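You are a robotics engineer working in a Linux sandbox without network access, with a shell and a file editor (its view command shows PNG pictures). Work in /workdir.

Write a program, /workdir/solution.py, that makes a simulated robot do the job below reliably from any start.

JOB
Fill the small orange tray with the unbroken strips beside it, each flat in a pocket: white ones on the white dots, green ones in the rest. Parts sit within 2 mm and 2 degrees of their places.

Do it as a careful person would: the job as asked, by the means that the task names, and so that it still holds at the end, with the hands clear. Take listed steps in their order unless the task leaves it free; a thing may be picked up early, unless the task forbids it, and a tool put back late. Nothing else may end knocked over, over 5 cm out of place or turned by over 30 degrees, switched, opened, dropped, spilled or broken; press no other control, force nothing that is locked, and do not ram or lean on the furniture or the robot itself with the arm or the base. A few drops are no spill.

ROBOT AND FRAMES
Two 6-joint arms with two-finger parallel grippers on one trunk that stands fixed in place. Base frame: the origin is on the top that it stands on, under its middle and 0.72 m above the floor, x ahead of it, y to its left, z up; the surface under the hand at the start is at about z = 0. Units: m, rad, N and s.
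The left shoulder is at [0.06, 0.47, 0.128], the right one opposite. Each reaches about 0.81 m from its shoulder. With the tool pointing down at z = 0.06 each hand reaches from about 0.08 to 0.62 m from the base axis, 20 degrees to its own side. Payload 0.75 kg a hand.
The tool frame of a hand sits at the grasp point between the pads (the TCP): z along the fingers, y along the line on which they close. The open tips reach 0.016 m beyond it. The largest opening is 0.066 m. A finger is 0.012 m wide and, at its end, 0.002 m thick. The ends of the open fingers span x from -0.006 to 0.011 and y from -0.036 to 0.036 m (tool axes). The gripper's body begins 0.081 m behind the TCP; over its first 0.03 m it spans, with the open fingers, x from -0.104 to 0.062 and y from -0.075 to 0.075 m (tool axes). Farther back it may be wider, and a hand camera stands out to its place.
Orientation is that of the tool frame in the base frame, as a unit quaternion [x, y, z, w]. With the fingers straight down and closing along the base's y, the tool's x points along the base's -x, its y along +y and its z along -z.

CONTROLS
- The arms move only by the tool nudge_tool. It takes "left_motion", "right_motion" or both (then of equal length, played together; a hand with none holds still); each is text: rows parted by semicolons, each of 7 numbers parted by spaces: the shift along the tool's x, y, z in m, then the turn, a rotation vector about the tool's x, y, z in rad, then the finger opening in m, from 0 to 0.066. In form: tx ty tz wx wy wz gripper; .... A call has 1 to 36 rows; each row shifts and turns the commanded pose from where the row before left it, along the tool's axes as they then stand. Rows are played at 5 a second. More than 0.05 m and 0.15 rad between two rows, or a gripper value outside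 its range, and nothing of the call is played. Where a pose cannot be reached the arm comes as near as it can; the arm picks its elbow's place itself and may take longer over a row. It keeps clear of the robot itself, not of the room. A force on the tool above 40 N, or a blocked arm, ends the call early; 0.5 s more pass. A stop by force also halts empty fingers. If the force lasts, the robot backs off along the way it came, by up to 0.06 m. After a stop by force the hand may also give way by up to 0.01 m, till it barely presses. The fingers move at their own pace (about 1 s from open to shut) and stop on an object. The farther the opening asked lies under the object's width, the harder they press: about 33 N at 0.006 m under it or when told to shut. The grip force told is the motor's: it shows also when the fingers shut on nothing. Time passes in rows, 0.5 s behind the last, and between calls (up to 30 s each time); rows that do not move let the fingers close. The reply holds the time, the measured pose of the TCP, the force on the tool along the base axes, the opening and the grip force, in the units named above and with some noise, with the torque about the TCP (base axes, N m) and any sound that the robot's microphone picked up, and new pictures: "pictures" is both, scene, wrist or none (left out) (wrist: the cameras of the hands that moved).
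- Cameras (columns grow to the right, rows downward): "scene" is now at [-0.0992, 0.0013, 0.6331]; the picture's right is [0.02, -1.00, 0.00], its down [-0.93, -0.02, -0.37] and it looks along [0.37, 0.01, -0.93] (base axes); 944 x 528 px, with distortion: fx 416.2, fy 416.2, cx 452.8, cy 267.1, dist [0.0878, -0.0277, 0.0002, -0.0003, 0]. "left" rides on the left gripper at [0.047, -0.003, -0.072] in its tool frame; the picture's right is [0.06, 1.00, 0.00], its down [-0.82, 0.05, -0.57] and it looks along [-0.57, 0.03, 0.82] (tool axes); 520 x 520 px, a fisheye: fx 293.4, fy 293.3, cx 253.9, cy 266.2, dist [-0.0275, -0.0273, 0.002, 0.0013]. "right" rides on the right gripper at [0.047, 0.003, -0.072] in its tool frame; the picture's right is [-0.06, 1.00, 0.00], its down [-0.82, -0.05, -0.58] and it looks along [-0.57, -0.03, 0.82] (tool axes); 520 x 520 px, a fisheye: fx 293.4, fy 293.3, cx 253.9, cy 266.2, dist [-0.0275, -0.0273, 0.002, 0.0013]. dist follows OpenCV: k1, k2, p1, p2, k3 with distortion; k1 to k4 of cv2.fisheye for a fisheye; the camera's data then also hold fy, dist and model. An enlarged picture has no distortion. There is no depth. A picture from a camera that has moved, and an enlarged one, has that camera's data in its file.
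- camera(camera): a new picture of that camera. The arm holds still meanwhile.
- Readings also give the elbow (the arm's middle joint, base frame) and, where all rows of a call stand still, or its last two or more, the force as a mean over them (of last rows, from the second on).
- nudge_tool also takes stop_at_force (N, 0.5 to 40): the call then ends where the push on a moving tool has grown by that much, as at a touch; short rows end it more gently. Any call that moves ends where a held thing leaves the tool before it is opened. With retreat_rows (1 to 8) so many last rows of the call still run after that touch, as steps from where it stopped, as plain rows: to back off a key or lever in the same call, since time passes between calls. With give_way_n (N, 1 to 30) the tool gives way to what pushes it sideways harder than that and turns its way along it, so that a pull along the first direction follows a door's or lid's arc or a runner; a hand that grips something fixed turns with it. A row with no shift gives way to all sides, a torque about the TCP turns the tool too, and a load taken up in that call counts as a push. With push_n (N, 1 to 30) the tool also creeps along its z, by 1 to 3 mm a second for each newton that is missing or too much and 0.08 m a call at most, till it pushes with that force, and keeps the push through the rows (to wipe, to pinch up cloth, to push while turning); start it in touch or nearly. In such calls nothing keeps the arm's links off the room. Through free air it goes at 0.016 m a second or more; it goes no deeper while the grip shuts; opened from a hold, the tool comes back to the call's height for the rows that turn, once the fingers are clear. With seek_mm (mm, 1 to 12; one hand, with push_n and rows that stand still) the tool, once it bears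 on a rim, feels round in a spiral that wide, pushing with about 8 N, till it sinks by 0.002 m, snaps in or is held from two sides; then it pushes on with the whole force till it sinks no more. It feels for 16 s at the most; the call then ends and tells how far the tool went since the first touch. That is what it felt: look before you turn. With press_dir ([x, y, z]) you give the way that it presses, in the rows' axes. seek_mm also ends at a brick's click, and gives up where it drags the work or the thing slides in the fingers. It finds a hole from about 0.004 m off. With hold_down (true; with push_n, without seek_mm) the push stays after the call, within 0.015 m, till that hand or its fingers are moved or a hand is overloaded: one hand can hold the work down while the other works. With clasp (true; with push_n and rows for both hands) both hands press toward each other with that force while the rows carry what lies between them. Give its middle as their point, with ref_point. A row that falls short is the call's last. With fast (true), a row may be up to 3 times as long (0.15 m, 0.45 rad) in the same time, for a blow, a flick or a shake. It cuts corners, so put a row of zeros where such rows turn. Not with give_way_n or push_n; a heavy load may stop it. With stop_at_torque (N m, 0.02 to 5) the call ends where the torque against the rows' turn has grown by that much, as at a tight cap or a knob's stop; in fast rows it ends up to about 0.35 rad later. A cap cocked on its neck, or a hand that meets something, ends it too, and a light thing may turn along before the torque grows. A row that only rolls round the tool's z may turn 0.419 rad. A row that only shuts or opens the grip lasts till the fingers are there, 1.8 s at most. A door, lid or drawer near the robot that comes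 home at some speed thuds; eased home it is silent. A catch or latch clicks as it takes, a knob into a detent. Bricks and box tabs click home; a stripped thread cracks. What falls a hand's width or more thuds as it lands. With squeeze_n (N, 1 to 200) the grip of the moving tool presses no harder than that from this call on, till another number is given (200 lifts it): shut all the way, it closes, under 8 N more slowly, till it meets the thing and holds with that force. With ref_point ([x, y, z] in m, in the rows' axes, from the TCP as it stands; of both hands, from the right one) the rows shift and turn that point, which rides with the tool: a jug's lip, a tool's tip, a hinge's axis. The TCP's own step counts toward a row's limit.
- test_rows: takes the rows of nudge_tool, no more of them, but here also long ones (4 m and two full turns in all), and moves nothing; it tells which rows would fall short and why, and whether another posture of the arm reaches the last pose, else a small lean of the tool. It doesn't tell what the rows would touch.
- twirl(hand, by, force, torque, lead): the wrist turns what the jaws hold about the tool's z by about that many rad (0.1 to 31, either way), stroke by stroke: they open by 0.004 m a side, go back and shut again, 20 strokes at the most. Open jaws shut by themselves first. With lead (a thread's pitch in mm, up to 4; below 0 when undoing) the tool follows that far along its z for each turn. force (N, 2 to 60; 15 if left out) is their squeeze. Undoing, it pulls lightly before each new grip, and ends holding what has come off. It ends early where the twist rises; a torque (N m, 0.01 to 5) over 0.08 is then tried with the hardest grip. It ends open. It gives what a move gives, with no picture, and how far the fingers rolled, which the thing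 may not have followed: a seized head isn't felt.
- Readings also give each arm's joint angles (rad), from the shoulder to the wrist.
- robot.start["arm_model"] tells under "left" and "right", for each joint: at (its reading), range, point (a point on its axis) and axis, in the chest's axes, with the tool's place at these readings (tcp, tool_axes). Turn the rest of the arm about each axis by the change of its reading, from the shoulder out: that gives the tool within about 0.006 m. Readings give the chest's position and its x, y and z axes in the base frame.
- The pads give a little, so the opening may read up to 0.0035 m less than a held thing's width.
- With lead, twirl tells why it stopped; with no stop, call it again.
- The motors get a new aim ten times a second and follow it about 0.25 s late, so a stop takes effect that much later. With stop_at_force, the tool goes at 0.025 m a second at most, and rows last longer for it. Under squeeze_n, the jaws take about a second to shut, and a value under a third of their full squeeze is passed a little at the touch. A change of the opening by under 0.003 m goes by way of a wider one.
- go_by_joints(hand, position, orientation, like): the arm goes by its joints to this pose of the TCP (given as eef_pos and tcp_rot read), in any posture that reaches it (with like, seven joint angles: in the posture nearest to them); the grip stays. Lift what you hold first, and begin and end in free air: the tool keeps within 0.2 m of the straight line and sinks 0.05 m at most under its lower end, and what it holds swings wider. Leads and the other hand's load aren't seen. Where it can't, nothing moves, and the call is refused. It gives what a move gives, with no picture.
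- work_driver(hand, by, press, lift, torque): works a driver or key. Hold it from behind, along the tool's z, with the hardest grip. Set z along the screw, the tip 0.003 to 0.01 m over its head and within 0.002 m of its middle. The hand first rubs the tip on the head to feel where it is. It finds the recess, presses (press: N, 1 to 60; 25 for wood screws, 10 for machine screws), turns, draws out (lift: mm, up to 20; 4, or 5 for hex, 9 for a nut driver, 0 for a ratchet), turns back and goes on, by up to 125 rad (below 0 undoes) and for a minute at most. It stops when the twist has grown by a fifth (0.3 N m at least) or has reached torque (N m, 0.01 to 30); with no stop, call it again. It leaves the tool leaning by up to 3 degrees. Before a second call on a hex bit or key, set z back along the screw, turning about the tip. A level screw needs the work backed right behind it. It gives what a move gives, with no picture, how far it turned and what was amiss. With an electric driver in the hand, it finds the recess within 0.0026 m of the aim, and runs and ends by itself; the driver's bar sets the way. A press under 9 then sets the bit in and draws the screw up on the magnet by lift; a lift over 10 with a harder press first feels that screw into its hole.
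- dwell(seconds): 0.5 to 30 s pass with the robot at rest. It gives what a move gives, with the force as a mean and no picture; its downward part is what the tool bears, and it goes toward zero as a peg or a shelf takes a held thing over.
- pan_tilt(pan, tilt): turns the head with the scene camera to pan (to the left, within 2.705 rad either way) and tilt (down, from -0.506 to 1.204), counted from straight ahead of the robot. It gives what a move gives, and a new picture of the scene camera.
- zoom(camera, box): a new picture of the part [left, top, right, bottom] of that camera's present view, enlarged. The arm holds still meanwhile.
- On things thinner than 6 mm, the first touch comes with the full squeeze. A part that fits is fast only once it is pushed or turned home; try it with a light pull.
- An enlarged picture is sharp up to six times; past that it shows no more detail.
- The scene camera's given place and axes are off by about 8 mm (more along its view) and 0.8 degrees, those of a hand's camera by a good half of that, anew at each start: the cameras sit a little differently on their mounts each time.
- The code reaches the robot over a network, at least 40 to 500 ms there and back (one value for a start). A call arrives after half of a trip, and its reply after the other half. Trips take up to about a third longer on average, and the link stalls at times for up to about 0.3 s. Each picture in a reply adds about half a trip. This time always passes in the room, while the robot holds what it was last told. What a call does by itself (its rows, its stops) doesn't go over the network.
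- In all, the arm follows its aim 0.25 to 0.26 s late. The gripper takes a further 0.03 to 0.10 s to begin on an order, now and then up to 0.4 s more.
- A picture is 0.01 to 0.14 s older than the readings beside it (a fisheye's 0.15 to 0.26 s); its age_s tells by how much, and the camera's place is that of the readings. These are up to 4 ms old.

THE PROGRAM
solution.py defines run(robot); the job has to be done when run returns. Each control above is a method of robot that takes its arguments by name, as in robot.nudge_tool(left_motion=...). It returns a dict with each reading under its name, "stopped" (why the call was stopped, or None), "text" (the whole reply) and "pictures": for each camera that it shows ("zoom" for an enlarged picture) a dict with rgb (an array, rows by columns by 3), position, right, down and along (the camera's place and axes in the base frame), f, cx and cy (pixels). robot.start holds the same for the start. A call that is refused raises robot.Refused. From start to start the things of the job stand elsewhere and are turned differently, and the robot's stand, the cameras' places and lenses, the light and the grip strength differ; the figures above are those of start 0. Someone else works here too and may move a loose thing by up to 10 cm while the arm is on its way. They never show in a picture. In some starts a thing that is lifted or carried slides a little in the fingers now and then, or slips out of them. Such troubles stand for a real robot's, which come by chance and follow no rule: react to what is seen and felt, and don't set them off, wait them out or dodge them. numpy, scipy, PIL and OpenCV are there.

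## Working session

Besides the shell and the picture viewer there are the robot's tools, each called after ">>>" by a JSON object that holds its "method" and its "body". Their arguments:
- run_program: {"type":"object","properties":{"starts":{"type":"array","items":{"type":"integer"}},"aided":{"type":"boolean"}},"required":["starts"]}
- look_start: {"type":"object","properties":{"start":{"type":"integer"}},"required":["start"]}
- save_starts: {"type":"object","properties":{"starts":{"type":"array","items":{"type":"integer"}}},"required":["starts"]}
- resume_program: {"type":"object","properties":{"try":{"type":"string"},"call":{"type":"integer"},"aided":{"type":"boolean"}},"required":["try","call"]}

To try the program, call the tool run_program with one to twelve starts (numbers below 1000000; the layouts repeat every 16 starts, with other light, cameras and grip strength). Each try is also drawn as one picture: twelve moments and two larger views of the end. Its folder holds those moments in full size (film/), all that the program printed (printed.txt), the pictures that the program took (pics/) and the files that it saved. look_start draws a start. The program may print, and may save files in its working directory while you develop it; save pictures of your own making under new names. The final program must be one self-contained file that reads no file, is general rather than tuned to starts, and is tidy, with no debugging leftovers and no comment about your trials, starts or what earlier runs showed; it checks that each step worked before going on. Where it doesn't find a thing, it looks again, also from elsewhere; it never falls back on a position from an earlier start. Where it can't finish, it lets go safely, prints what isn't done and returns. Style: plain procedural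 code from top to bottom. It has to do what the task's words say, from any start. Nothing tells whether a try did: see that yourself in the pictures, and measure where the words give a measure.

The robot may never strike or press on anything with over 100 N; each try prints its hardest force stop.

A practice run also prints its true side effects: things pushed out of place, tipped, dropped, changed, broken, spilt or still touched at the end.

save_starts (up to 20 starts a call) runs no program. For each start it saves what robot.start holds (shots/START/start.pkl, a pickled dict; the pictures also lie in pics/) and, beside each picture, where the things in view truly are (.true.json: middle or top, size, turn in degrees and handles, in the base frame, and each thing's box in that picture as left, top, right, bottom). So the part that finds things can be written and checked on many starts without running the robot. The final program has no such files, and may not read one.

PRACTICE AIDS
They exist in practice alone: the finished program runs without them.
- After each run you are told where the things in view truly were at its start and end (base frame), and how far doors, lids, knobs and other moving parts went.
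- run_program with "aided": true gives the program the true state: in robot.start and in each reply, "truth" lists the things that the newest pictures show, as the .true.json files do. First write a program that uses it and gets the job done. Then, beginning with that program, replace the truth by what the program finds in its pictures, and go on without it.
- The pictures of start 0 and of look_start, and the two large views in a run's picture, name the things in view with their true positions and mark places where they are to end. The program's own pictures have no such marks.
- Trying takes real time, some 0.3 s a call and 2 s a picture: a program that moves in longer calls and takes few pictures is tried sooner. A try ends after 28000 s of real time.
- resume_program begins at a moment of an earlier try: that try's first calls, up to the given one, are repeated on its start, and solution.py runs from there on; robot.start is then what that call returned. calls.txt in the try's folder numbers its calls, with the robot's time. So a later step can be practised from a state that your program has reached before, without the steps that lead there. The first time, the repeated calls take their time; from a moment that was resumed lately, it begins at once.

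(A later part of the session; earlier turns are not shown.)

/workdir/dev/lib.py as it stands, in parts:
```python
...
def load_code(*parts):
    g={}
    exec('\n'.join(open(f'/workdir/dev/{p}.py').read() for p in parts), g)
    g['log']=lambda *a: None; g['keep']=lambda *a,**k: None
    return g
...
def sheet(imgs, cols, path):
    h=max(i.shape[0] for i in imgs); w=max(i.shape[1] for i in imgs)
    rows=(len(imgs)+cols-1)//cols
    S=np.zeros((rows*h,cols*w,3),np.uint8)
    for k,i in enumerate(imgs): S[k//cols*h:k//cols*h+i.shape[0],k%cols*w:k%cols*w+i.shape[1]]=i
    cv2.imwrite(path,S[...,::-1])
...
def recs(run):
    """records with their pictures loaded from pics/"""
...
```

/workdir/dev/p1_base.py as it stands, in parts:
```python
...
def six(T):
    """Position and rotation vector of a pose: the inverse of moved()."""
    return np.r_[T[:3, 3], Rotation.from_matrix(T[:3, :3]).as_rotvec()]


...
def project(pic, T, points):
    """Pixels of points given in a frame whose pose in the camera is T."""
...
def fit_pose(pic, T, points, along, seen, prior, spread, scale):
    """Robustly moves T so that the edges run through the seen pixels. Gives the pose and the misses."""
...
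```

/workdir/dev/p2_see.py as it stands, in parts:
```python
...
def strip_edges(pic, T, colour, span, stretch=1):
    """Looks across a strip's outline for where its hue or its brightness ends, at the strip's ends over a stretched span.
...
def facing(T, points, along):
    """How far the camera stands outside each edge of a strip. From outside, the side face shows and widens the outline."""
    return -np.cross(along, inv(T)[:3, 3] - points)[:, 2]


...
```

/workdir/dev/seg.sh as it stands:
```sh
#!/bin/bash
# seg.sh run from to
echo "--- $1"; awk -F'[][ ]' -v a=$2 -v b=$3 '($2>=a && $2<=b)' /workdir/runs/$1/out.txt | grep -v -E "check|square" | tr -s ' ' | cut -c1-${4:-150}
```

```bash
cd /workdir; for r in 019_start17 019_start31 019_start30; do echo "--- $r"; grep -n -E "TROUBLE|=== pocket|pick|put down|REPLY" runs/$r/out.txt | tr -s ' ' | cut -c1-170 | tail -32; done
```

```text
--- 019_start17
4:[5 5s] === pocket 0 1
5:[6 5s] pick left green [ 131.6 182.7 8. -1570.8] cost 0.09 lay [29. 0. -3.3 0. -0. 0. ] 0.012
37:[32 59s] === pocket 1 1
38:[33 59s] pick right white [ 225.6 -145.3 8. -314.2] cost 0.07 lay [29. 0. -3.3 0. -0. 0. ] 0.012
71:[61 116s] === pocket 2 1
72:[62 116s] pick right green [ 239.6 -203.3 8. 52.4] cost 0.04 lay [29. 0. -3.3 0. -0. 0. ] 0.012
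104:[85 156s] === pocket 3 1
105:[86 156s] pick right white [ 107.6 -239.3 8. 2932.2] cost 0.15 lay [29. 0. -3.3 0. -0. 0. ] 0.012
133:[108 201s] === pocket 4 1
134:[109 201s] pick left green [ 261.6 270.7 8. -1570.8] cost 0.11 lay [29. 0. -3.3 0. -0. 0. ] 0.012
162:[131 250s] === pocket 5 1
163:[132 250s] pick right green [ 149.6 -289.3 8. 0. ] cost 0.14 lay [29. 0. -3.3 0. -0. 0. ] 0.012
190:[153 291s] === pocket 6 1
191:[154 291s] pick right white [ 15.6 -131.3 8. -3089.2] cost 0.24 lay [29. 0. -3.3 0. -0. 0. ] 0.012
218:[176 341s] === pocket 7 1
219:[177 341s] pick right green [349.6 -21.3 8. 418.9] cost 0.22 lay [29. 0. -3.3 0. -0. 0. ] 0.012
249:[200 384s] === pocket 8 1
250:[201 384s] pick right white [ -6.4 -217.3 8. 3089.2] cost 0.25 lay [29. 0. -3.3 0. -0. 0. ] 0.012
280:[224 434s] === pocket 9 1
281:[225 434s] pick right green [ 33.6 -297.3 8. 209.4] cost 0.24 lay [29. 0. -3.3 0. -0. 0. ] 0.012
312:[248 477s] === pocket 10 1
313:[249 477s] pick left green [ 103.6 340.7 8. -1780.2] cost 0.2 lay [29. 0. -3.3 0. -0. 0. ] 0.012
327:[260 506s] TROUBLE the strip isn't where it was
341:[1332 521s] TROUBLE there is no clear place for the strip
355:[2383 629s] TROUBLE there is no clear place for the strip
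369:[3446 737s] TROUBLE there is no clear place for the strip
383:[4482 843s] TROUBLE there is no clear place for the strip
397:[5541 944s] TROUBLE there is no clear place for the strip
411:[6603 1046s] TROUBLE there is no clear place for the strip
412:[6603 1046s] put down [ 106.1 341.5 7.7 -0.3 -0.3 -1759.4]
--- 019_start31
4:[5 5s] === pocket 0 1
5:[6 5s] pick left green [ 120.2 210.9 8. -1151.9] cost 0.11 lay [29. 0. -3.3 0. -0. 0. ] 0.012
45:[38 71s] === pocket 1 1
46:[39 71s] pick right white [ 240.2 -213.1 8. -52.4] cost 0.05 lay [29. 0. -3.3 0. -0. 0. ] 0.012
83:[70 137s] === pocket 2 1
84:[71 137s] pick right green [ 236.2 -251.1 8. -104.7] cost 0.08 lay [29. 0. -3.3 0. -0. 0. ] 0.012
111:[92 179s] === pocket 3 1
112:[93 179s] pick left white [ 218.2 234.9 8. -1675.5] cost 0.06 lay [29. 0. -3.3 0. -0. 0. ] 0.012
140:[115 231s] === pocket 4 1
141:[116 231s] pick left green [ 164.2 298.9 8. -1099.6] cost 0.12 lay [29. 0. -3.3 0. -0. 0. ] 0.012
174:[140 280s] === pocket 5 1
175:[141 280s] pick right green [ 256.2 -131.1 8. 0. ] cost 0.09 lay [29. 0. -3.3 0. -0. 0. ] 0.012
203:[163 326s] === pocket 6 1
204:[164 326s] pick right white [ 146.2 -213.1 8. 366.5] cost 0.09 lay [29. 0. -3.3 0. -0. 0. ] 0.012
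235:[186 369s] === pocket 7 1
236:[187 369s] pick right green [ 180.2 -299.1 8. -314.2] cost 0.14 lay [29. 0. -3.3 0. -0. 0. ] 0.012
270:[212 415s] === pocket 8 1
271:[213 415s] pick right white [ 42.2 -143.1 8. -314.2] cost 0.22 lay [29. 0. -3.3 0. -0. 0. ] 0.012
300:[235 457s] === pocket 9 1
301:[236 457s] pick right green [ 36.2 -253.1 8. 261.8] cost 0.22 lay [29. 0. -3.3 0. -0. 0. ] 0.012
334:[260 504s] === pocket 10 1
335:[261 504s] pick left green [ 16.2 192.9 8. -1623.2] cost 0.21 lay [29. 0. -3.3 0. -0. 0. ] 0.012
381:[290 569s] TROUBLE the strip isn't where it was
395:[1589 586s] TROUBLE there is no clear place for the strip
409:[2888 903s] TROUBLE there is no clear place for the strip
423:[4184 1220s] TROUBLE there is no clear place for the strip
437:[5483 1535s] TROUBLE there is no clear place for the strip
451:[6776 1852s] TROUBLE there is no clear place for the strip
465:[8075 2168s] TROUBLE there is no clear place for the strip
466:[8075 2168s] put down [ 18.5 193. 7.2 0.2 0.2 -1630.5]
--- 019_start30
356:[295 523s] put down [ 305. -90. 8. 0. 0. 1570.8]
369:[305 559s] === pocket 9 3
370:[306 559s] pick right green [ 307.7 -92.4 8. 1570.8] cost 0.14 lay [29. 0. -3.3 0. -0. 0. ] 0.012
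399:[328 605s] === pocket 10 1
400:[337 605s] pick left green [ -26.3 117.6 8. -1518.4] cost 1.86 shift [ -24. 0. -3.3 21.3 -148.5 -0. ] 0.012
417:[351 633s] put down [215. 195. 8. 0. 0. 0.]
431:[361 651s] === pocket 10 2
432:[362 651s] pick left green [209.7 195.6 8. 0. ] cost 0.03 lay [29. 0. -3.3 0. -0. 0. ] 0.012
461:[383 695s] === pocket 11 1
462:[384 695s] pick left white [ -34.3 273.6 8. -1466.1] cost 0.28 lay [29. 0. -3.3 0. -0. 0. ] 0.012
491:[407 741s] === pocket 12 1
492:[423 741s] pick right green [ 397.7 -46.4 8. -116.2] cost 5.85 rake [-24. 0. -3.3 -0. 400. 0. ] 0.012
500:[434 772s] REPLY nudge_tool None ['right hand out of reach, approached as far as the arm can: row 1 (row 1: joint 2 at its end (1 is at the shoulder); short by 0.02 m
501:[434 772s] TROUBLE a move ended early
517:[440 781s] === pocket 12 2
518:[442 781s] pick right green [ 423.7 -50.4 8. 1466.1] cost 2.26 shift [29. 0. -3.3 0. -0. 0. ] 0.012
530:[453 806s] TROUBLE something holds the hand back
546:[458 817s] === pocket 12 3
547:[460 817s] pick right green [ 423.7 -50.4 8. -1675.5] cost 2.3 shift [29. 0. -3.3 0. -0. 0. ] 0.012
561:[474 843s] put down [ 305. 90. 8. -0. -0. -1570.8]
577:[483 869s] === pocket 12 4
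578:[484 869s] pick left green [ 307.7 85.6 8. -1570.8] cost 0.15 lay [29. 0. -3.3 0. -0. 0. ] 0.012
614:[510 924s] === pocket 13 1
615:[511 924s] pick right white [ 3.7 -146.4 8. 2984.5] cost 2.24 shift [29. 0. -3.3 0. -0. 0. ] 0.012
628:[527 960s] put down [ 350. 75. 8. -0. -0. -1570.8]
645:[537 998s] === pocket 13 2
646:[538 998s] pick left white [ 355.7 77.6 8. -1570.8] cost 0.19 lay [29. 0. -3.3 0. -0. 0. ] 0.012
689:[570 1062s] === pocket 14 1
690:[584 1062s] pick right green [ 55.7 -326.4 8. 0. ] cost 5.64 shift [ 29. 0. -3.3 -80. 28. 0. ] 0.005
701:[597 1091s] put down [ 305. 90. 8. -0. -0. -1570.8]
719:[606 1121s] === pocket 14 2
720:[607 1121s] pick left green [ 309.7 91.6 8. 1570.8] cost 0.18 lay [29. 0. -3.3 0. -0. 0. ] 0.012
```

```bash
cd /workdir/dev; cat p2_see.py p2_tray.py
```

```text
# ---------------------------------------------------------------- the fingers

def finger_corners(side, gap):
    """The outline of a finger's end in the tool frame: outer edge, tip, far edge."""
    corners = np.array([[0.01163, 0.01038, -0.004], [0.0075, 0.00185, 0.016], [0.0075, -0.00006, 0.016],
                        [-0.00225, -0.00014, 0.01582], [-0.00941, 0.00187, -0.004]])
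    return (corners + [0, gap / 2, 0]) * [1, side, 1]


def fit_fingers(pic, guess, gap):
    """The tool's pose in its camera, from the dark fingers against the table, and the share of edge points that agree."""
    light = np.log(cv2.GaussianBlur(pic["rgb"].mean(2).astype(np.float32), (0, 0), 0.7) + 40)
    points, along = [], []
    for side in (1, -1):
        corners = finger_corners(side, gap)
        for a, b in corners[[[0, 1], [2, 3], [3, 4]]]:
            points += list(np.linspace(a, b, 16)[3:-3])
            along += [side * (b - a) / norm(b - a)] * 10
    points, along = np.array(points), np.array(along)

    def light_at(pixels):
        return cv2.remap(light, pixels.astype(np.float32), None, cv2.INTER_LINEAR)

    seen, normals = edge_normals(pic, guess, points, along)
    shifts = np.mgrid[-60:61, -60:61].reshape(2, -1).T[:, None]
    for finger in (slice(0, 30), slice(30, 60)):
        spots = seen[finger] + shifts
        contrast = light_at(spots + 3 * normals[finger]) - light_at(spots - 3 * normals[finger])
        seen[finger] += shifts[np.minimum(contrast, 0.5).sum(1).argmax()]
    T = guess
    offsets = np.arange(-4, 4.1, 0.25)
    for scale in (2.0, 0.5, 0.3):
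        T, miss = fit_pose(pic, T, points, along, seen, guess, [0.02, 0.02, 0.02, 0.01, 0.01, 0.01], scale)
        pixels, normals = edge_normals(pic, T, points, along)
        slope = np.gradient(np.exp(light_at(pixels[:, None] + offsets[:, None] * normals[:, None])), axis=1)
        seen = pixels + normals * peak_places(slope, offsets, 2.0)[:, None]
    return T, np.mean(miss < 0.5)


def peak_places(slope, offsets, width):
    """Where each row of slopes peaks, to a fraction of a step."""
    near = np.abs(offsets - offsets[slope.argmax(1)][:, None]) < width
    weight = (np.maximum(slope - 0.5 * slope.max(1, keepdims=True), 0) + 1e-9) * near
    return (weight * offsets).sum(1) / weight.sum(1)


def clear_view(pic, tool_in_camera, gap):
    """The pixels of a hand camera that lie clear of the fingers and of the picture's border."""
    mask = cv2.circle(np.zeros(pic["rgb"].shape[:2], np.uint8), (round(pic["cx"]), round(pic["cy"])), round(pic["f"]), 1, -1)
    for side in (1, -1):
        c = finger_corners(side, gap)
        outline = np.vstack([np.linspace(3 * c[0] - 2 * c[1], c[1], 9), c[2], np.linspace(c[3], 3 * c[4] - 2 * c[3], 9)])
        cv2.fillPoly(mask, [np.round(project(pic, tool_in_camera, outline)).astype(np.int32)], 0)
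    return cv2.erode(mask, np.ones((5, 5)), borderValue=0)


# ---------------------------------------------------------------- the strips

def strip_outline(side_count, end_count):
    """Points round a strip's top face, with the edges' outward normals."""
    rows = []
    for side in (1, -1):
        for x in np.linspace(-0.46, 0.46, side_count) * LENGTH:
            rows.append([x, side * WIDTH / 2, 0, 0, side, 0])
        for y in np.linspace(-0.35, 0.35, end_count) * WIDTH:
            rows.append([side * LENGTH / 2, y, 0, side, 0, 0])
    return np.hsplit(np.array(rows), 2)


def is_orange(rgb):
    return (rgb[..., 0] > 1.2 * rgb[..., 1]) & (rgb[..., 0] > 1.3 * rgb[..., 2])


def marble_maps(view):
    """For each colour: where a view has that hue, and a level that drops by about 1 at such a strip's edge."""
    view = cv2.GaussianBlur(view, (0, 0), 0.6) + 5
    neutral = (view.min(2) > 0.7 * np.percentile(view[..., 1], 85)) & (view.max(2) < 1.3 * view.min(2))
    grey = np.median(view[neutral], axis=0) if neutral.any() else np.float32(128)
    red, green, blue = np.moveaxis(view / grey, -1, 0)
    ground = np.maximum(cv2.morphologyEx(blue, cv2.MORPH_OPEN, np.ones((35, 35))), 0.8)
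    white = (blue > 1.2 * ground) & (blue > 0.82 * red) & (green > 0.9 * red) & (green < 1.1 * red)
    greenish = (green > 1.1 * red) & (green > blue) & (green > 0.35)
    return {"white": (white, np.log(blue) / 0.25), "green": (greenish, (green - red) / 0.12)}, green < 0.55


def find_strips(pic, T, half_x, half_y):
    """Strips of full length whose tops lie near the plane z = 0 of frame T, the clearest first."""
    maps, dark = marble_maps(plan_view(pic, T, half_x, half_y, 0.001))
    outline, outward = strip_outline(12, 3)
    face = np.array([[x, y, 0] for x in np.linspace(-0.032, 0.032, 12) for y in (-0.004, 0, 0.004)])
    options = []
    for colour, (hue, level) in maps.items():
        hue, hue_or_dark = (cv2.morphologyEx(mask.astype(np.float32), cv2.MORPH_CLOSE, np.ones((3, 3)))
                            for mask in (hue, hue | dark))
        spots = 2 * np.argwhere(cv2.blur(hue, (7, 7))[::2, ::2] > 0.7)[:32000, ::-1]
        layers = np.dstack([hue, hue_or_dark, level])

        def layers_at(points):
            return cv2.remap(layers, (spots[:, None] + 1000 * points[:, :2]).astype(np.float32), None, cv2.INTER_LINEAR)

        for yaw in np.radians(np.arange(0, 180, 3)) if len(spots) else []:
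            on, inside, outside = (layers_at(apply(moved(rz=yaw), points))
                                   for points in (face, outline - 0.002 * outward, outline + 0.002 * outward))
            cover, or_hidden, _ = on.reshape(-1, 12, 3, 3).mean(2).T
            cover[[0, 1, -2, -1]] = or_hidden[[0, 1, -2, -1]]     # an end may reach under the robot
            edge = np.clip(inside[..., 2] - outside[..., 2], 0, 1)
            sides = np.minimum(edge[:, :12].mean(1), edge[:, 15:27].mean(1))
            score = (0.7 * sides + 0.3 * edge[:, outward[:, 0] != 0].mean(1)) * cover.mean(0)
            score *= np.minimum(cover[0] + cover[1], cover[-1] + cover[-2]) > 1.2
            options += [(score[i], colour, *(spots[i] / 1000 - [half_x, half_y]), yaw) for i in np.flatnonzero(score > 0.55)]
    strips = []
    for score, colour, x, y, yaw in sorted(options, reverse=True):
        others = [np.abs(apply(inv(s["pose"]), np.array([x, y, 0]))) for s in strips if s["colour"] == colour]
        if not any(along < 0.05 and across < 0.011 for along, across, _ in others):
            strips.append({"colour": colour, "pose": moved(x, y, rz=yaw), "score": score})
    return strips


def strip_edges(pic, T, colour, span, stretch=1):
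    """Looks across a strip's outline for where its hue or its brightness ends, at the strip's ends over a stretched span.

    Gives the outline's points, their directions, the pixels found and which of them count."""
    points, outward = strip_outline(44, 12)
    along = np.cross([0, 0, 1.0], outward)
    offsets = np.arange(-span - 3, span + 3.1, 0.25)
    pixels, normals = edge_normals(pic, T, points, along)
    normals[outward[:, 0] != 0] *= stretch
    rgb = gaussian_filter1d(colours_at(pic, pixels[:, None] + offsets[:, None] * normals[:, None]), 2, axis=1)
    if colour == "green":
        hue, drops = rgb @ [-1.0, 1.0, 0.0], (0.65, 0.45)
    else:
        hue, drops = rgb @ [-1.0, 1.1 * np.median(rgb[:, 0, 0] / (rgb[:, 0, 1] + 1)), 0.0], (0.0, 0.82)
    offsets, place = offsets[12:-12], np.full(len(points), np.inf)
    for level, drop, least_slope in zip((hue, rgb @ [0.0, 0.25, 0.75]), drops, (0.5, 2.0)):
        slope = -np.gradient(level, axis=1)[:, 12:-12]
        is_edge = (slope > least_slope) & (hue[:, :-24] > 0) & (np.minimum(level[:, 24:], level[:, 18:-6]) < drop * level[:, :-24])
        near = np.abs(offsets - offsets[(slope * is_edge).argmax(1)][:, None]) < 1.6
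        place = np.minimum(place, np.where(is_edge.any(1), peak_places(slope * near, offsets, 1.6), np.inf))
    good = np.isfinite(place)
    seen = pixels + normals * np.where(good, place, 0)[:, None]
    if "clear" in pic:
        good &= cv2.remap(pic["clear"], seen[None].astype(np.float32), None, cv2.INTER_NEAREST)[0] > 0
    return points, along, seen, good


def facing(T, points, along):
    """How far the camera stands outside each edge of a strip. From outside, the side face shows and widens the outline."""
    return -np.cross(along, inv(T)[:3, 3] - points)[:, 2]


def fit_strip(pic, guess, colour, spread, ends=(1, -1), first_span=8, first_stretch=1):
    """The pose of a strip's top face in the camera, from its sides and the given ends; None if these don't show."""
    T = guess
    for span, stretch in ((first_span, first_stretch), (first_span / 2, 1), (2.5, 1)):
        points, along, seen, good = strip_edges(pic, T, colour, span, stretch)
        sides = np.unique(along[(along[:, 0] != 0) & (facing(T, points, along) < 0.004), 0])
        parts = [along[:, 0] == side for side in sides] + [along[:, 1] == end for end in ends]
        good &= np.any(parts, axis=0)
        T, miss = fit_pose(pic, T, points[good], along[good], seen[good], guess, spread, span * stretch / 5)
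    good[good] = miss < 0.8
    pic["debug"] = (seen, good, T, np.array([good[part].mean() for part in parts]))
    return T if min(good[part].mean() for part in parts) >= 0.25 else None


# ---------------------------------------------------------------- the tray

def pocket_poses():
    """The herringbone's pockets in the order of filling, at the height of the ribs' tops.

    Each x axis points to the end that stands out past the strips laid before it, where the fingers have room."""
    a, b = CELL_LENGTH, CELL_WIDTH
    x, y = b / np.sqrt(18), a / np.sqrt(2)
    columns = [(moved(2 * x, rz=np.pi / 4), -1), (moved(-x, -y, rz=-np.pi / 4), 1), (moved(-x, y, rz=3 * np.pi / 4), 1)]
    return ([middle @ moved(k * b, side * k * b, RIB_Z) for middle, side in columns for k in range(-2, 3)],
            [side for _, side in columns for _ in range(5)])


def ridge_points():
    """Points on the middle lines of the ribs and the rim, with their directions and widths."""
    rows = {}
    for cell in POCKETS:
        for side in (1, -1):
            spots = [((x, side * CELL_WIDTH / 2, 0), 0) for x in np.linspace(-0.45, 0.45, 14) * CELL_LENGTH]
            spots += [((side * CELL_LENGTH / 2, y, 0), 1) for y in np.linspace(-0.3, 0.3, 4) * CELL_WIDTH]
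            for spot, axis in spots:
                point = apply(cell, np.array(spot))
                rows[tuple(np.round(point / 0.003))] = np.r_[point, cell[:3, axis], RIB_WIDTH]
    for turn in np.arange(4) * np.pi / 2:
        side = moved(rz=turn)
        for y in np.linspace(-0.94, 0.94, 50) * RIM_HALF:
            rows[turn, y] = np.r_[apply(side, np.array([RIM_HALF, y, RIB_Z])), side[:3, 1], RIM_WIDTH]
    table = np.array(list(rows.values()))
    return table[:, :3], table[:, 3:6], table[:, 6]


POCKETS, FREE_SIDE = pocket_poses()                 # the free side is that of the pocket to be filled next
SEATED = moved(z=FLOOR_Z + HEIGHT - RIB_Z)          # the top of a strip in its pocket
RIDGE_POINTS, RIDGE_ALONG, RIDGE_WIDTH = ridge_points()


def find_orange_square(pic):
    """The rough pose of an orange square of the tray's size on the table, or None."""
    step, middle = 0.004, moved(0.3, 0.0, RIB_Z)
    orange = is_orange(plan_view(pic, inv(told_pose(pic)) @ middle, 0.5, 0.7, step)).astype(np.float32)
    y, x = np.mgrid[-45:46, -45:46] * step
    best = (0.6, None)
    for yaw in np.radians(np.arange(-45, 45, 2)):
        out = np.maximum(np.abs(x * np.cos(yaw) + y * np.sin(yaw)), np.abs(y * np.cos(yaw) - x * np.sin(yaw))) - RIM_HALF
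        inner, outer = np.abs(out + 0.006) < 0.007, np.abs(out - 0.01) < 0.007
        _, score, _, at = cv2.minMaxLoc(cv2.filter2D(orange, -1, inner / inner.sum() - outer / outer.sum()))
        if score > best[0]:
            best = (score, middle @ moved(at[0] * step - 0.5, at[1] * step - 0.7, -RIB_Z, rz=yaw))
    log("square", best[0])
    return best[1]


def find_ridges(pic, T, reach):
    """Looks across each rib for its light top. Gives the indices of those found and their pixels."""
    step = 1e-4
    offsets = np.arange(-reach - 0.0024, reach + 0.0024, step)
    across = np.cross(RIDGE_ALONG, [0, 0, 1.0])
    rgb = colours_at(pic, project(pic, T, RIDGE_POINTS[:, None] + offsets[:, None] * across[:, None]))
    slope = gaussian_filter1d(rgb[..., 1], 1.5, axis=1, order=1)
    rows = np.arange(len(rgb))[:, None]
    half = np.round(RIDGE_WIDTH / 2 / step).astype(int)[:, None]
    middles = np.arange(24, len(offsets) - 24)
    score = np.minimum(slope[rows, middles - half], -slope[rows, middles + half])
    score *= rgb[:, middles, 0] > 1.06 * rgb[:, middles, 1]
    best = middles[score.argmax(1)][:, None]
    good = score.max(1) > 1.5
    flanks = []
    for sign in (1, -1):
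        near = best - sign * half + np.arange(-5, 6)
        weight = np.maximum(sign * slope[rows, near], 0) ** 2 + 1e-9
        flanks.append((weight * offsets[near]).sum(1) / weight.sum(1))
        beside = rgb[rows, best - sign * (half + 7)][:, 0]
        good &= (beside[:, 0] > 1.2 * beside[:, 1]) | (RIDGE_WIDTH == RIM_WIDTH)
    good &= np.abs(flanks[1] - flanks[0] - RIDGE_WIDTH) < 0.0003
    found = RIDGE_POINTS + across * ((flanks[0] + flanks[1]) / 2)[:, None]
    return np.flatnonzero(good), project(pic, T, found[good])


def shift_onto_ridges(pic, T, reach, turns):
    """Slides and turns the tray in its plane to where its ribs cover the most light lines."""
    half = 0.12
    view = plan_view(pic, T @ moved(z=RIB_Z), half + reach, half + reach, 0.0005)
    lines = cv2.morphologyEx(view[..., 1], cv2.MORPH_TOPHAT, np.ones((9, 9)))
    lines = np.minimum(lines, 40) * (view[..., 0] > 1.08 * view[..., 1])
    lines = cv2.GaussianBlur(lines, (0, 0), 2)[::2, ::2]
    best = (-1.0, T)
    for turn in turns:
        spots = np.round((apply(moved(rz=turn), RIDGE_POINTS)[:, :2] + half) * 1000).astype(int)
        model = np.zeros((241, 241), np.float32)
        model[spots[:, 1], spots[:, 0]] = 1
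        _, score, _, at = cv2.minMaxLoc(cv2.matchTemplate(lines, model, cv2.TM_CCORR))
        if score > best[0]:
            best = (score, T @ moved(at[0] / 1000 - reach, at[1] / 1000 - reach, rz=turn))
    return best[1]


def fit_tray(pic, guess, reach, laid):
    """The tray's pose in the camera, from its ribs and the strips laid in it, and how many points agree with it."""
    T = prior = shift_onto_ridges(pic, guess, reach, np.arange(-4, 5) * min(reach * 1.2, 0.03))
    for span, scale in ((0.004, 3.0), (0.003, 1.0), (0.0015, 0.5), (0.0006, 0.3)):
        index, seen = find_ridges(pic, T, span)
        marks = [np.hstack([RIDGE_POINTS[index], RIDGE_ALONG[index], seen])]
        for strip in laid.values():
            place = strip["pose"]
            points, along, seen, good = strip_edges(pic, T @ place, strip["colour"], round(2 + 1500 * span))
            good &= facing(T @ place, points, along) < 0
            marks.append(np.hstack([apply(place, points), along @ place[:3, :3].T, seen])[good][::3])
        points, along, seen = np.hsplit(np.vstack(marks), [3, 6])
        if len(index) < 20:
            return guess, 0
        T, miss = fit_pose(pic, T, points, along, seen, prior, [0.005, 0.005, 0.005, 0.05, 0.05, 0.05], scale)
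    pic["debug2"] = (len(index), int((miss[:len(index)] < 0.5).sum()), len(miss), int((miss < 0.5).sum()))
    return T, int((miss < 0.5).sum())
```

```bash
cd /workdir/dev; ./seg.sh 019_start17 249 1340 220; ./seg.sh 019_start31 261 1600 220; sed -n '258,270p' ../runs/019_start17/calls.txt | cut -c1-250; ls ../runs/019_start17; cat multi.py lib.py
```

```text
--- 019_start17
[249 477s] pick left green [ 103.6 340.7 8. -1780.2] cost 0.2 lay [29. 0. -3.3 0. -0. 0. ] 0.012
[252 490s] near [array([0., 2., 0.])]
[252 490s] free pitch [ -0.8 -55.6]
[252 490s] strip 2 [100. 88.6 100. 66.7] [-1.3 -0.1 -0.2 -0. -0.2 14.8]
[254 494s] settle [-0.5 0.5 0.6]
[255 495s] free pitch [ -0.4 -24.1]
[255 495s] strip 2 [95.5 88.6 83.3 66.7] [-0.1 0.4 -0.1 0. -0.2 6. ]
[255 495s] grip miss [-0.5 -0.2 0.5]
[257 497s] gap 0.0136
[260 506s] free pitch None
[260 506s] strip 2 [ 68.2 2.3 100. 100. ] None
[260 506s] strip 1 [ 72.7 18.2 100. ] None
[260 506s] strip 1 [ 72.7 18.2 100. ] None
[260 506s] strip 1 [ 72.7 18.2 100. ] None
[260 506s] TROUBLE the strip isn't where it was
[264 521s] tray 481
[265 521s] survey [166. 7.1 15.1] 10 laid gwgwggwgwggwgwg [('w', 222.0, 185.0, 1.0), ('w', 64.0, 243.0, 1.0), ('g', 14.0, 233.0, 1.0), ('g', -38.0, 145.0, 1.0)]
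[1332 521s] TROUBLE there is no clear place for the strip
[1335 629s] tray 475
[1336 629s] survey [166. 7.1 15.2] 10 laid gwgwggwgwggwgwg [('w', 222.0, 185.0, 1.0), ('w', 64.0, 243.0, 1.0), ('g', 14.0, 233.0, 1.0), ('g', -38.0, 145.0, 1.0)]
--- 019_start31
[261 504s] pick left green [ 16.2 192.9 8. -1623.2] cost 0.21 lay [29. 0. -3.3 0. -0. 0. ] 0.012
[264 519s] near [array([0., 2., 0.])]
[264 519s] free pitch [-1.3 16.7]
[264 519s] strip 2 [100. 100. 100. 100.] [ 0.2 0.6 -1.5 -0. 0.1 -10.5]
[266 523s] settle [-1.6 -0.5 -1.1]
[267 524s] settle [ 1.8 -0.7 0.6]
[268 525s] settle [-1.4 -0.1 -1.5]
[269 527s] settle [ 0.6 -0.1 -0.2]
[270 528s] free pitch [ 0.9 13.8]
[270 528s] strip 2 [ 93.2 86.4 83.3 100. ] [-0.4 -0.3 0.8 -0. 0.2 3.1]
[270 528s] grip miss [0.3 0. 0.6]
[272 530s] gap 0.0134
[275 541s] free pitch [ 0.9 -58. ]
[275 541s] strip 2 [ 52.3 70.5 100. 100. ] [-1.4 -0.2 1.4 0. -0.3 3.6]
[275 541s] tray 267 [266, 267] [-1.9 2.8 -1.1 0.7 10.5 3.9]
[275 541s] corner [-4.4 -1.9 19.3 -4. ] tilt [141.3 127.7 -28.3] grip [29.8 0.1 -5.3 -0. 3.6 -3.6]
[276 544s] settle [ 1.4 0.5 -0.5]
[277 545s] settle [ 1.7 0.8 -0.2]
[278 546s] settle [0.1 0.1 0.6]
[280 551s] free pitch None
[280 551s] strip 2 [ 75. 77.3 100. 0. ] None
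[280 551s] strip 1 [ 63.6 56.8 100. ] [ 0.2 0.2 -0. 0. -0.1 6.9]
[280 551s] tray 191 [191] [-0.1 0.3 0.2 -2.8 -2.2 0.3]
[280 551s] corner [-1.2 0.1 1.4 -1.7] tilt [158.8 137.6 -24.3] grip [ 29.6 -0.2 -5.3 -0. 3.7 -10.5]
[282 554s] free pitch None
[282 554s] strip 2 [ 81.8 77.3 100. 0. ] None
[282 554s] strip 1 [ 72.7 61.4 100. ] [-0. -0. -0. 0. -0.2 -1.7]
[282 554s] tray 181 [181] [-0. 1.5 -0.2 2.5 -0.7 2. ]
[282 554s] corner [-1. 0.2 1.9 -2.4] tilt [158.5 139.9 -36.9] grip [29.6 -0.2 -5.3 -0.1 3.9 -8.8]
[284 557s] free pitch None
[284 557s] strip 2 [ 79.5 77.3 100. 0. ] None
[284 557s] strip 1 [ 77.3 54.5 100. ] [-0. -0. -0. 0.1 -0.2 -0.5]
[284 557s] tray 182 [182] [-0.3 3.6 0.1 -2.4 1.4 8.6]
[284 557s] corner [-0.7 0.4 2.9 -2.7] tilt [155.3 135.8 -43.3] grip [29.6 -0.1 -5.3 -0.1 4.1 -8.3]
[284 557s] AGAIN
[286 561s] settle [ 0.6 0.5 -0.5]
[288 566s] free pitch None
[288 566s] strip 2 [ 77.3 70.5 100. 0. ] None
[288 566s] strip 1 [ 38.6 75. 100. ] [ 0.2 0.1 -0. 0. -0.1 -16.1]
[288 566s] tray 182 [182] [-0. 0.5 0.2 0.3 -0.4 2.7]
[288 566s] corner [-1.6 0.1 1.2 -3.2] tilt [156.6 141.5 -44.5] grip [29.4 0.3 -5.3 -0.2 4.2 7.7]
[290 569s] free pitch None
[290 569s] strip 2 [ 72.7 79.5 100. 8.3] None
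[290 569s] strip 1 [ 13.6 81.8 100. ] None
[290 569s] strip 1 [13.6 77.3 8.3] None
[290 569s] strip 1 [ 18.2 81.8 100. ] None
[290 569s] TROUBLE the strip isn't where it was
[295 586s] tray 530
[296 586s] survey [170. 21.1 31.7] 10 laid gwgwggwgwggwgwg [('w', 62.0, 213.0, 1.0), ('w', 4.0, -189.0, 1.0), ('g', -22.0, 147.0, 1.0), ('g', 112.0, 331.0, 1.0), ('g', 358.0, 335.0, 0.58)]
[1589 586s] TROUBLE there is no clear place for the strip
[1592 903s] tray 526
[1593 903s] survey [170. 21.1 31.7] 10 laid gwgwggwgwggwgwg [('w', 62.0, 215.0, 1.0), ('w', 4.0, -189.0, 1.0), ('g', -22.0, 147.0, 1.0), ('g', 112.0, 331.0, 0.99), ('g', 360.0, 337.0, 0.56)]
258 498.9 s nudge_tool
259 505.7 s nudge_tool
260 506.5 s nudge_tool
261 514.6 s nudge_tool
262 520.1 s nudge_tool
263 521.2 s pan_tilt
264 521.6 s zoom
265 523.0 s zoom
266 525.2 s test_rows
267 525.3 s test_rows
268 525.4 s test_rows
269 525.5 s test_rows
270 525.5 s test_rows
calls.txt
film
film.png
log.pkl
out.txt
pics
printed.txt
solution.py
"""usage: multi.py x0 y0 x1 y1 scale cols run:call,call ..."""
from lib import *
x0,y0,x1,y1,sc,cols=map(float,sys.argv[1:7]); x0,y0,x1,y1,cols=map(int,(x0,y0,x1,y1,cols)); imgs=[]
for spec in sys.argv[7:]:
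    run,cs=spec.split(':'); R=recs(run)
    for c in map(int,cs.split(',')):
        pic=[d for t,n,d in R if n==c and 'pic' in d][0]['pic']
        im=cv2.resize(pic['rgb'][y0:y1,x0:x1],None,fx=sc,fy=sc,interpolation=cv2.INTER_CUBIC)
        cv2.putText(im,run.split('start')[1]+':'+str(c),(3,14),0,0.5,(0,255,255),1); imgs.append(im)
sheet(imgs,cols,'v.png')
import sys, pickle, numpy as np, cv2
def load_code(*parts):
    g={}
    exec('\n'.join(open(f'/workdir/dev/{p}.py').read() for p in parts), g)
    g['log']=lambda *a: None; g['keep']=lambda *a,**k: None
    return g
def records(run):
    out=[]
    with open(f'/workdir/runs/{run}/log.pkl','rb') as f:
        while True:
            try: out.append(pickle.load(f))
            except Exception: break
    return out
def sheet(imgs, cols, path):
    h=max(i.shape[0] for i in imgs); w=max(i.shape[1] for i in imgs)
    rows=(len(imgs)+cols-1)//cols
    S=np.zeros((rows*h,cols*w,3),np.uint8)
    for k,i in enumerate(imgs): S[k//cols*h:k//cols*h+i.shape[0],k%cols*w:k%cols*w+i.shape[1]]=i
    cv2.imwrite(path,S[...,::-1])
np.set_printoptions(precision=1, suppress=True, linewidth=200)
import glob, os
def recs(run):
    """records with their pictures loaded from pics/"""
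    files=sorted((f for f in glob.glob(f'/workdir/runs/{run}/pics/*.png') if not os.path.basename(f).startswith('000_')), key=lambda f:int(os.path.basename(f).split('_')[0]))
    R=records(run)
    for t,n,d in R:
        p=d.get('pic')
        if p is not None:
            p['file']=files[p['serial']] if p['serial']<len(files) else None
            if p['file']: p['rgb']=cv2.imread(p['file'])[...,::-1].copy()
            if 'clear' in p: p['clear']=cv2.imdecode(p['clear'],0)
    return R
```

```bash
cd /workdir/dev; python multi.py 100 0 420 480 1.7 3 019_start17:260 019_start31:288,290
```

```text
(no output)
```

View /workdir/dev/v.png

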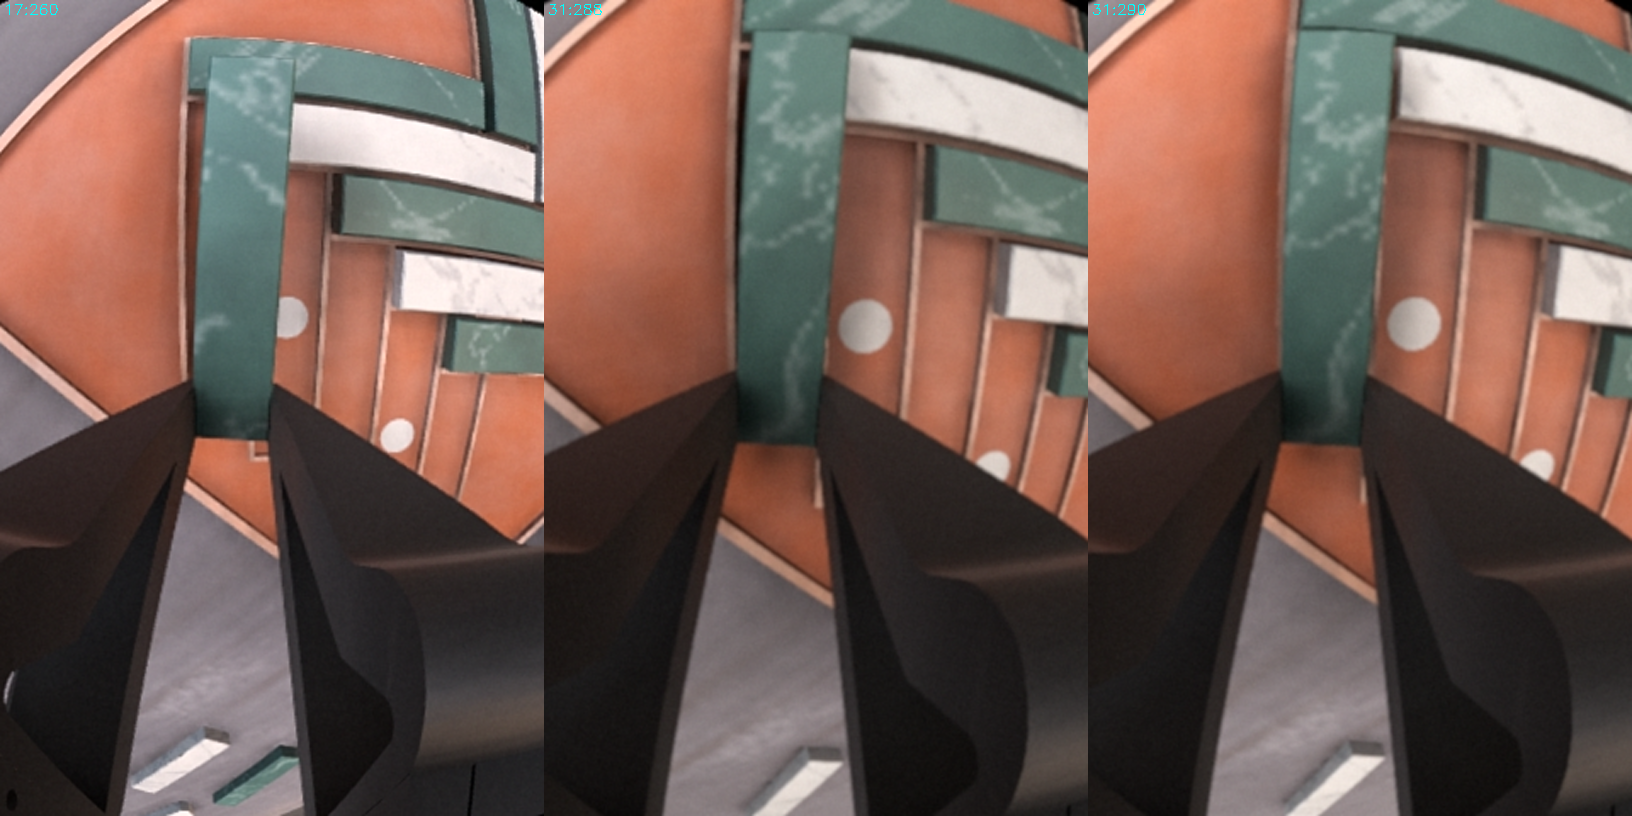

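```bash
cd /workdir/dev; cat > e4.py <<'E'
from lib import *
g=load_code('p1_base','p2_see','p2_tray'); globals().update({k:v for k,v in g.items() if not k.startswith('__')})
imgs=[]
for spec in sys.argv[1:]:
    run,c=spec.split(':'); R=recs(run)
    d=[d for t,n,d in R if n==int(c) and t=='wstrip'][1]; pic=d['pic']
    T=d['guess']; sc=3
    for span in (8,4,2.5):
        points, along, seen, good = strip_edges(pic,T,d['colour'],span)
        im=cv2.resize(pic['rgb'],None,fx=sc,fy=sc,interpolation=cv2.INTER_CUBIC)
        for p,s,k in zip(project(pic,T,points),seen,good):
            cv2.circle(im,tuple(np.round((p+.5)*sc-.5).astype(int)),1,(0,0,255),-1)
            if k: cv2.circle(im,tuple(np.round((s+.5)*sc-.5).astype(int)),1,(255,255,0),-1)
        imgs.append(im[0:290*sc,190*sc:300*sc])
        sides = np.unique(along[(along[:, 0] != 0) & (facing(T, points, along) < 0.004), 0])
        parts = [along[:, 0] == side for side in sides] + [along[:, 1] == end for end in d['ends']]
        good &= np.any(parts, axis=0)
        T, miss = fit_pose(pic, T, points[good], along[good], seen[good], d['guess'], d['spread'], span / 5)
        print(span, six(inv(d['guess'])@T)*1e3); print(miss)
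sheet(imgs,6,'v.png')
E
python e4.py 019_start17:260 019_start31:290 | cut -c1-200
```

```text
8 [ 0.  -0.2 -0.   0.  -0.   6. ]
[1.2 1.9 0.8 1.  0.6 1.1 1.  1.1 0.7 0.5 0.5 0.5 0.5 0.3 0.5 0.4 0.4 0.5 0.3 0.3 0.6 0.2 0.2 0.7 0.6 0.8 0.6 0.5 0.4 0.4 0.3 0.  0.2 0.3 0.1 0.2 0.2 0.3 0.1 0.  0.2 0.2 0.3 0.3 0.  0.1 6.4 6.4 6.5
 6.4 4.4 3.8 4.  3.1 3.1 3.7 3.6 3.4 3.3 3.1 2.4 2.5 2.5 2.2 2.1 1.8 1.7 1.4 1.4 1.2 1.  0.9 0.8 0.7 0.6 0.4 0.3 0.  0.1 0.3 0.3 0.3 0.5]
4 [ 0.  -0.3 -0.   0.  -0.   7.3]
[1.3 0.4 0.5 0.1 0.7 0.5 0.7 0.3 0.2 0.2 0.1 0.2 0.  0.2 0.1 0.1 0.2 0.  0.  0.3 0.1 0.  0.5 0.4 0.6 0.4 0.3 0.2 0.3 0.2 0.1 0.  0.1 0.2 0.2 0.3 0.4 0.1 0.  0.2 0.2 0.3 0.3 0.  0.1 3.4 3.8 3.5 3.4
 3.4 3.8 3.7 3.6 3.4 3.3 2.7 2.9 2.8 2.5 2.4 2.1 2.  1.6 1.6 1.4 1.2 1.1 1.  0.9 0.8 0.5 0.4 0.2 0.  0.1 0.2 0.3 0.4]
2.5 [ 0.  -0.3 -0.   0.1 -0.1  7.4]
[1.3 0.3 0.4 0.  0.6 0.4 0.6 0.2 0.1 0.1 0.1 0.1 0.1 0.1 0.  0.1 0.2 0.1 0.  0.3 0.1 0.  0.4 0.3 0.6 0.3 0.3 0.1 0.2 0.1 0.2 0.  0.1 0.2 0.2 0.3 0.3 0.2 0.  0.2 0.2 0.3 0.3 0.  0.1 2.4 2.4 2.5 2.3
 2.4 2.4 2.3 2.4 2.3 2.3 2.3 2.1 2.1 2.3 2.2 2.1 2.  1.9 1.7 1.6 1.5 1.3 1.2 1.1 1.  0.9 0.6 0.5 0.2 0.1 0.1 0.1 0.2 0.3]
8 [-0.   0.  -0.   0.  -0.1  7.8]
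[1.4 1.8 1.5 1.6 1.3 1.3 1.5 1.2 1.1 1.  1.  1.  1.  1.2 1.  1.1 0.8 0.8 0.8 0.3 0.3 0.4 1.  0.8 0.9 0.8 1.2 1.2 0.6 0.5 0.1 1.5 0.9 0.4 0.2 0.6 0.3 0.2 0.2 0.  0.2 0.1 0.2 0.  0.1 0.1 0.1 0.3 1.4
 1.2 1.  1.2 1.2 1.2 1.1 1.1 1.  1.  1.1 0.9 0.9 1.2 1.3 1.  0.9 1.  0.8 0.7 1.2 0.9 0.2 0.3 0.8 0.7 0.7 0.6 0.3 0.7 0.5 0.2 0.2 0.4 0.1 0.3]
4 [ 0.   0.1 -0.   0.  -0.1  4.5]
[2.1 2.3 2.1 2.1 2.  1.7 1.9 1.6 1.4 2.5 1.3 1.3 1.3 1.5 1.3 1.3 1.  1.  1.  0.5 0.4 0.5 1.2 0.9 0.9 1.1 1.3 1.  0.4 0.4 0.1 1.5 0.9 0.3 0.2 0.5 0.  0.2 0.  0.2 0.  0.2 0.1 0.1 0.  0.1 0.2 0.4 0.8
 0.7 0.5 0.7 0.8 0.8 0.7 0.7 0.6 0.6 0.7 0.6 0.6 0.9 1.  0.7 0.7 0.9 0.6 0.5 1.  0.8 0.  0.3 0.7 0.4 0.6 0.6 0.2 0.6 0.5 0.2 0.1 0.4 0.2 0.4]
2.5 [ 0.   0.1 -0.   0.  -0.1  2.9]
[2.2 2.4 2.2 2.3 2.3 2.1 2.1 1.9 1.9 2.4 1.8 1.7 1.7 1.8 1.6 1.7 1.4 1.3 1.4 0.9 0.8 0.9 1.4 1.3 1.3 1.3 1.4 1.3 0.6 0.7 0.3 1.1 1.  0.2 0.2 0.7 0.3 0.3 0.  0.2 0.  0.2 0.2 0.1 0.1 0.1 0.2 0.4 0.2
 0.2 0.1 0.1 0.2 0.2 0.2 0.2 0.1 0.1 0.2 0.1 0.1 0.5 0.6 0.3 0.3 0.4 0.2 0.1 0.6 0.5 0.4 0.  0.5 0.2 0.4 0.3 0.  0.4 0.3 0.  0.1 0.3 0.1 0.3]
```

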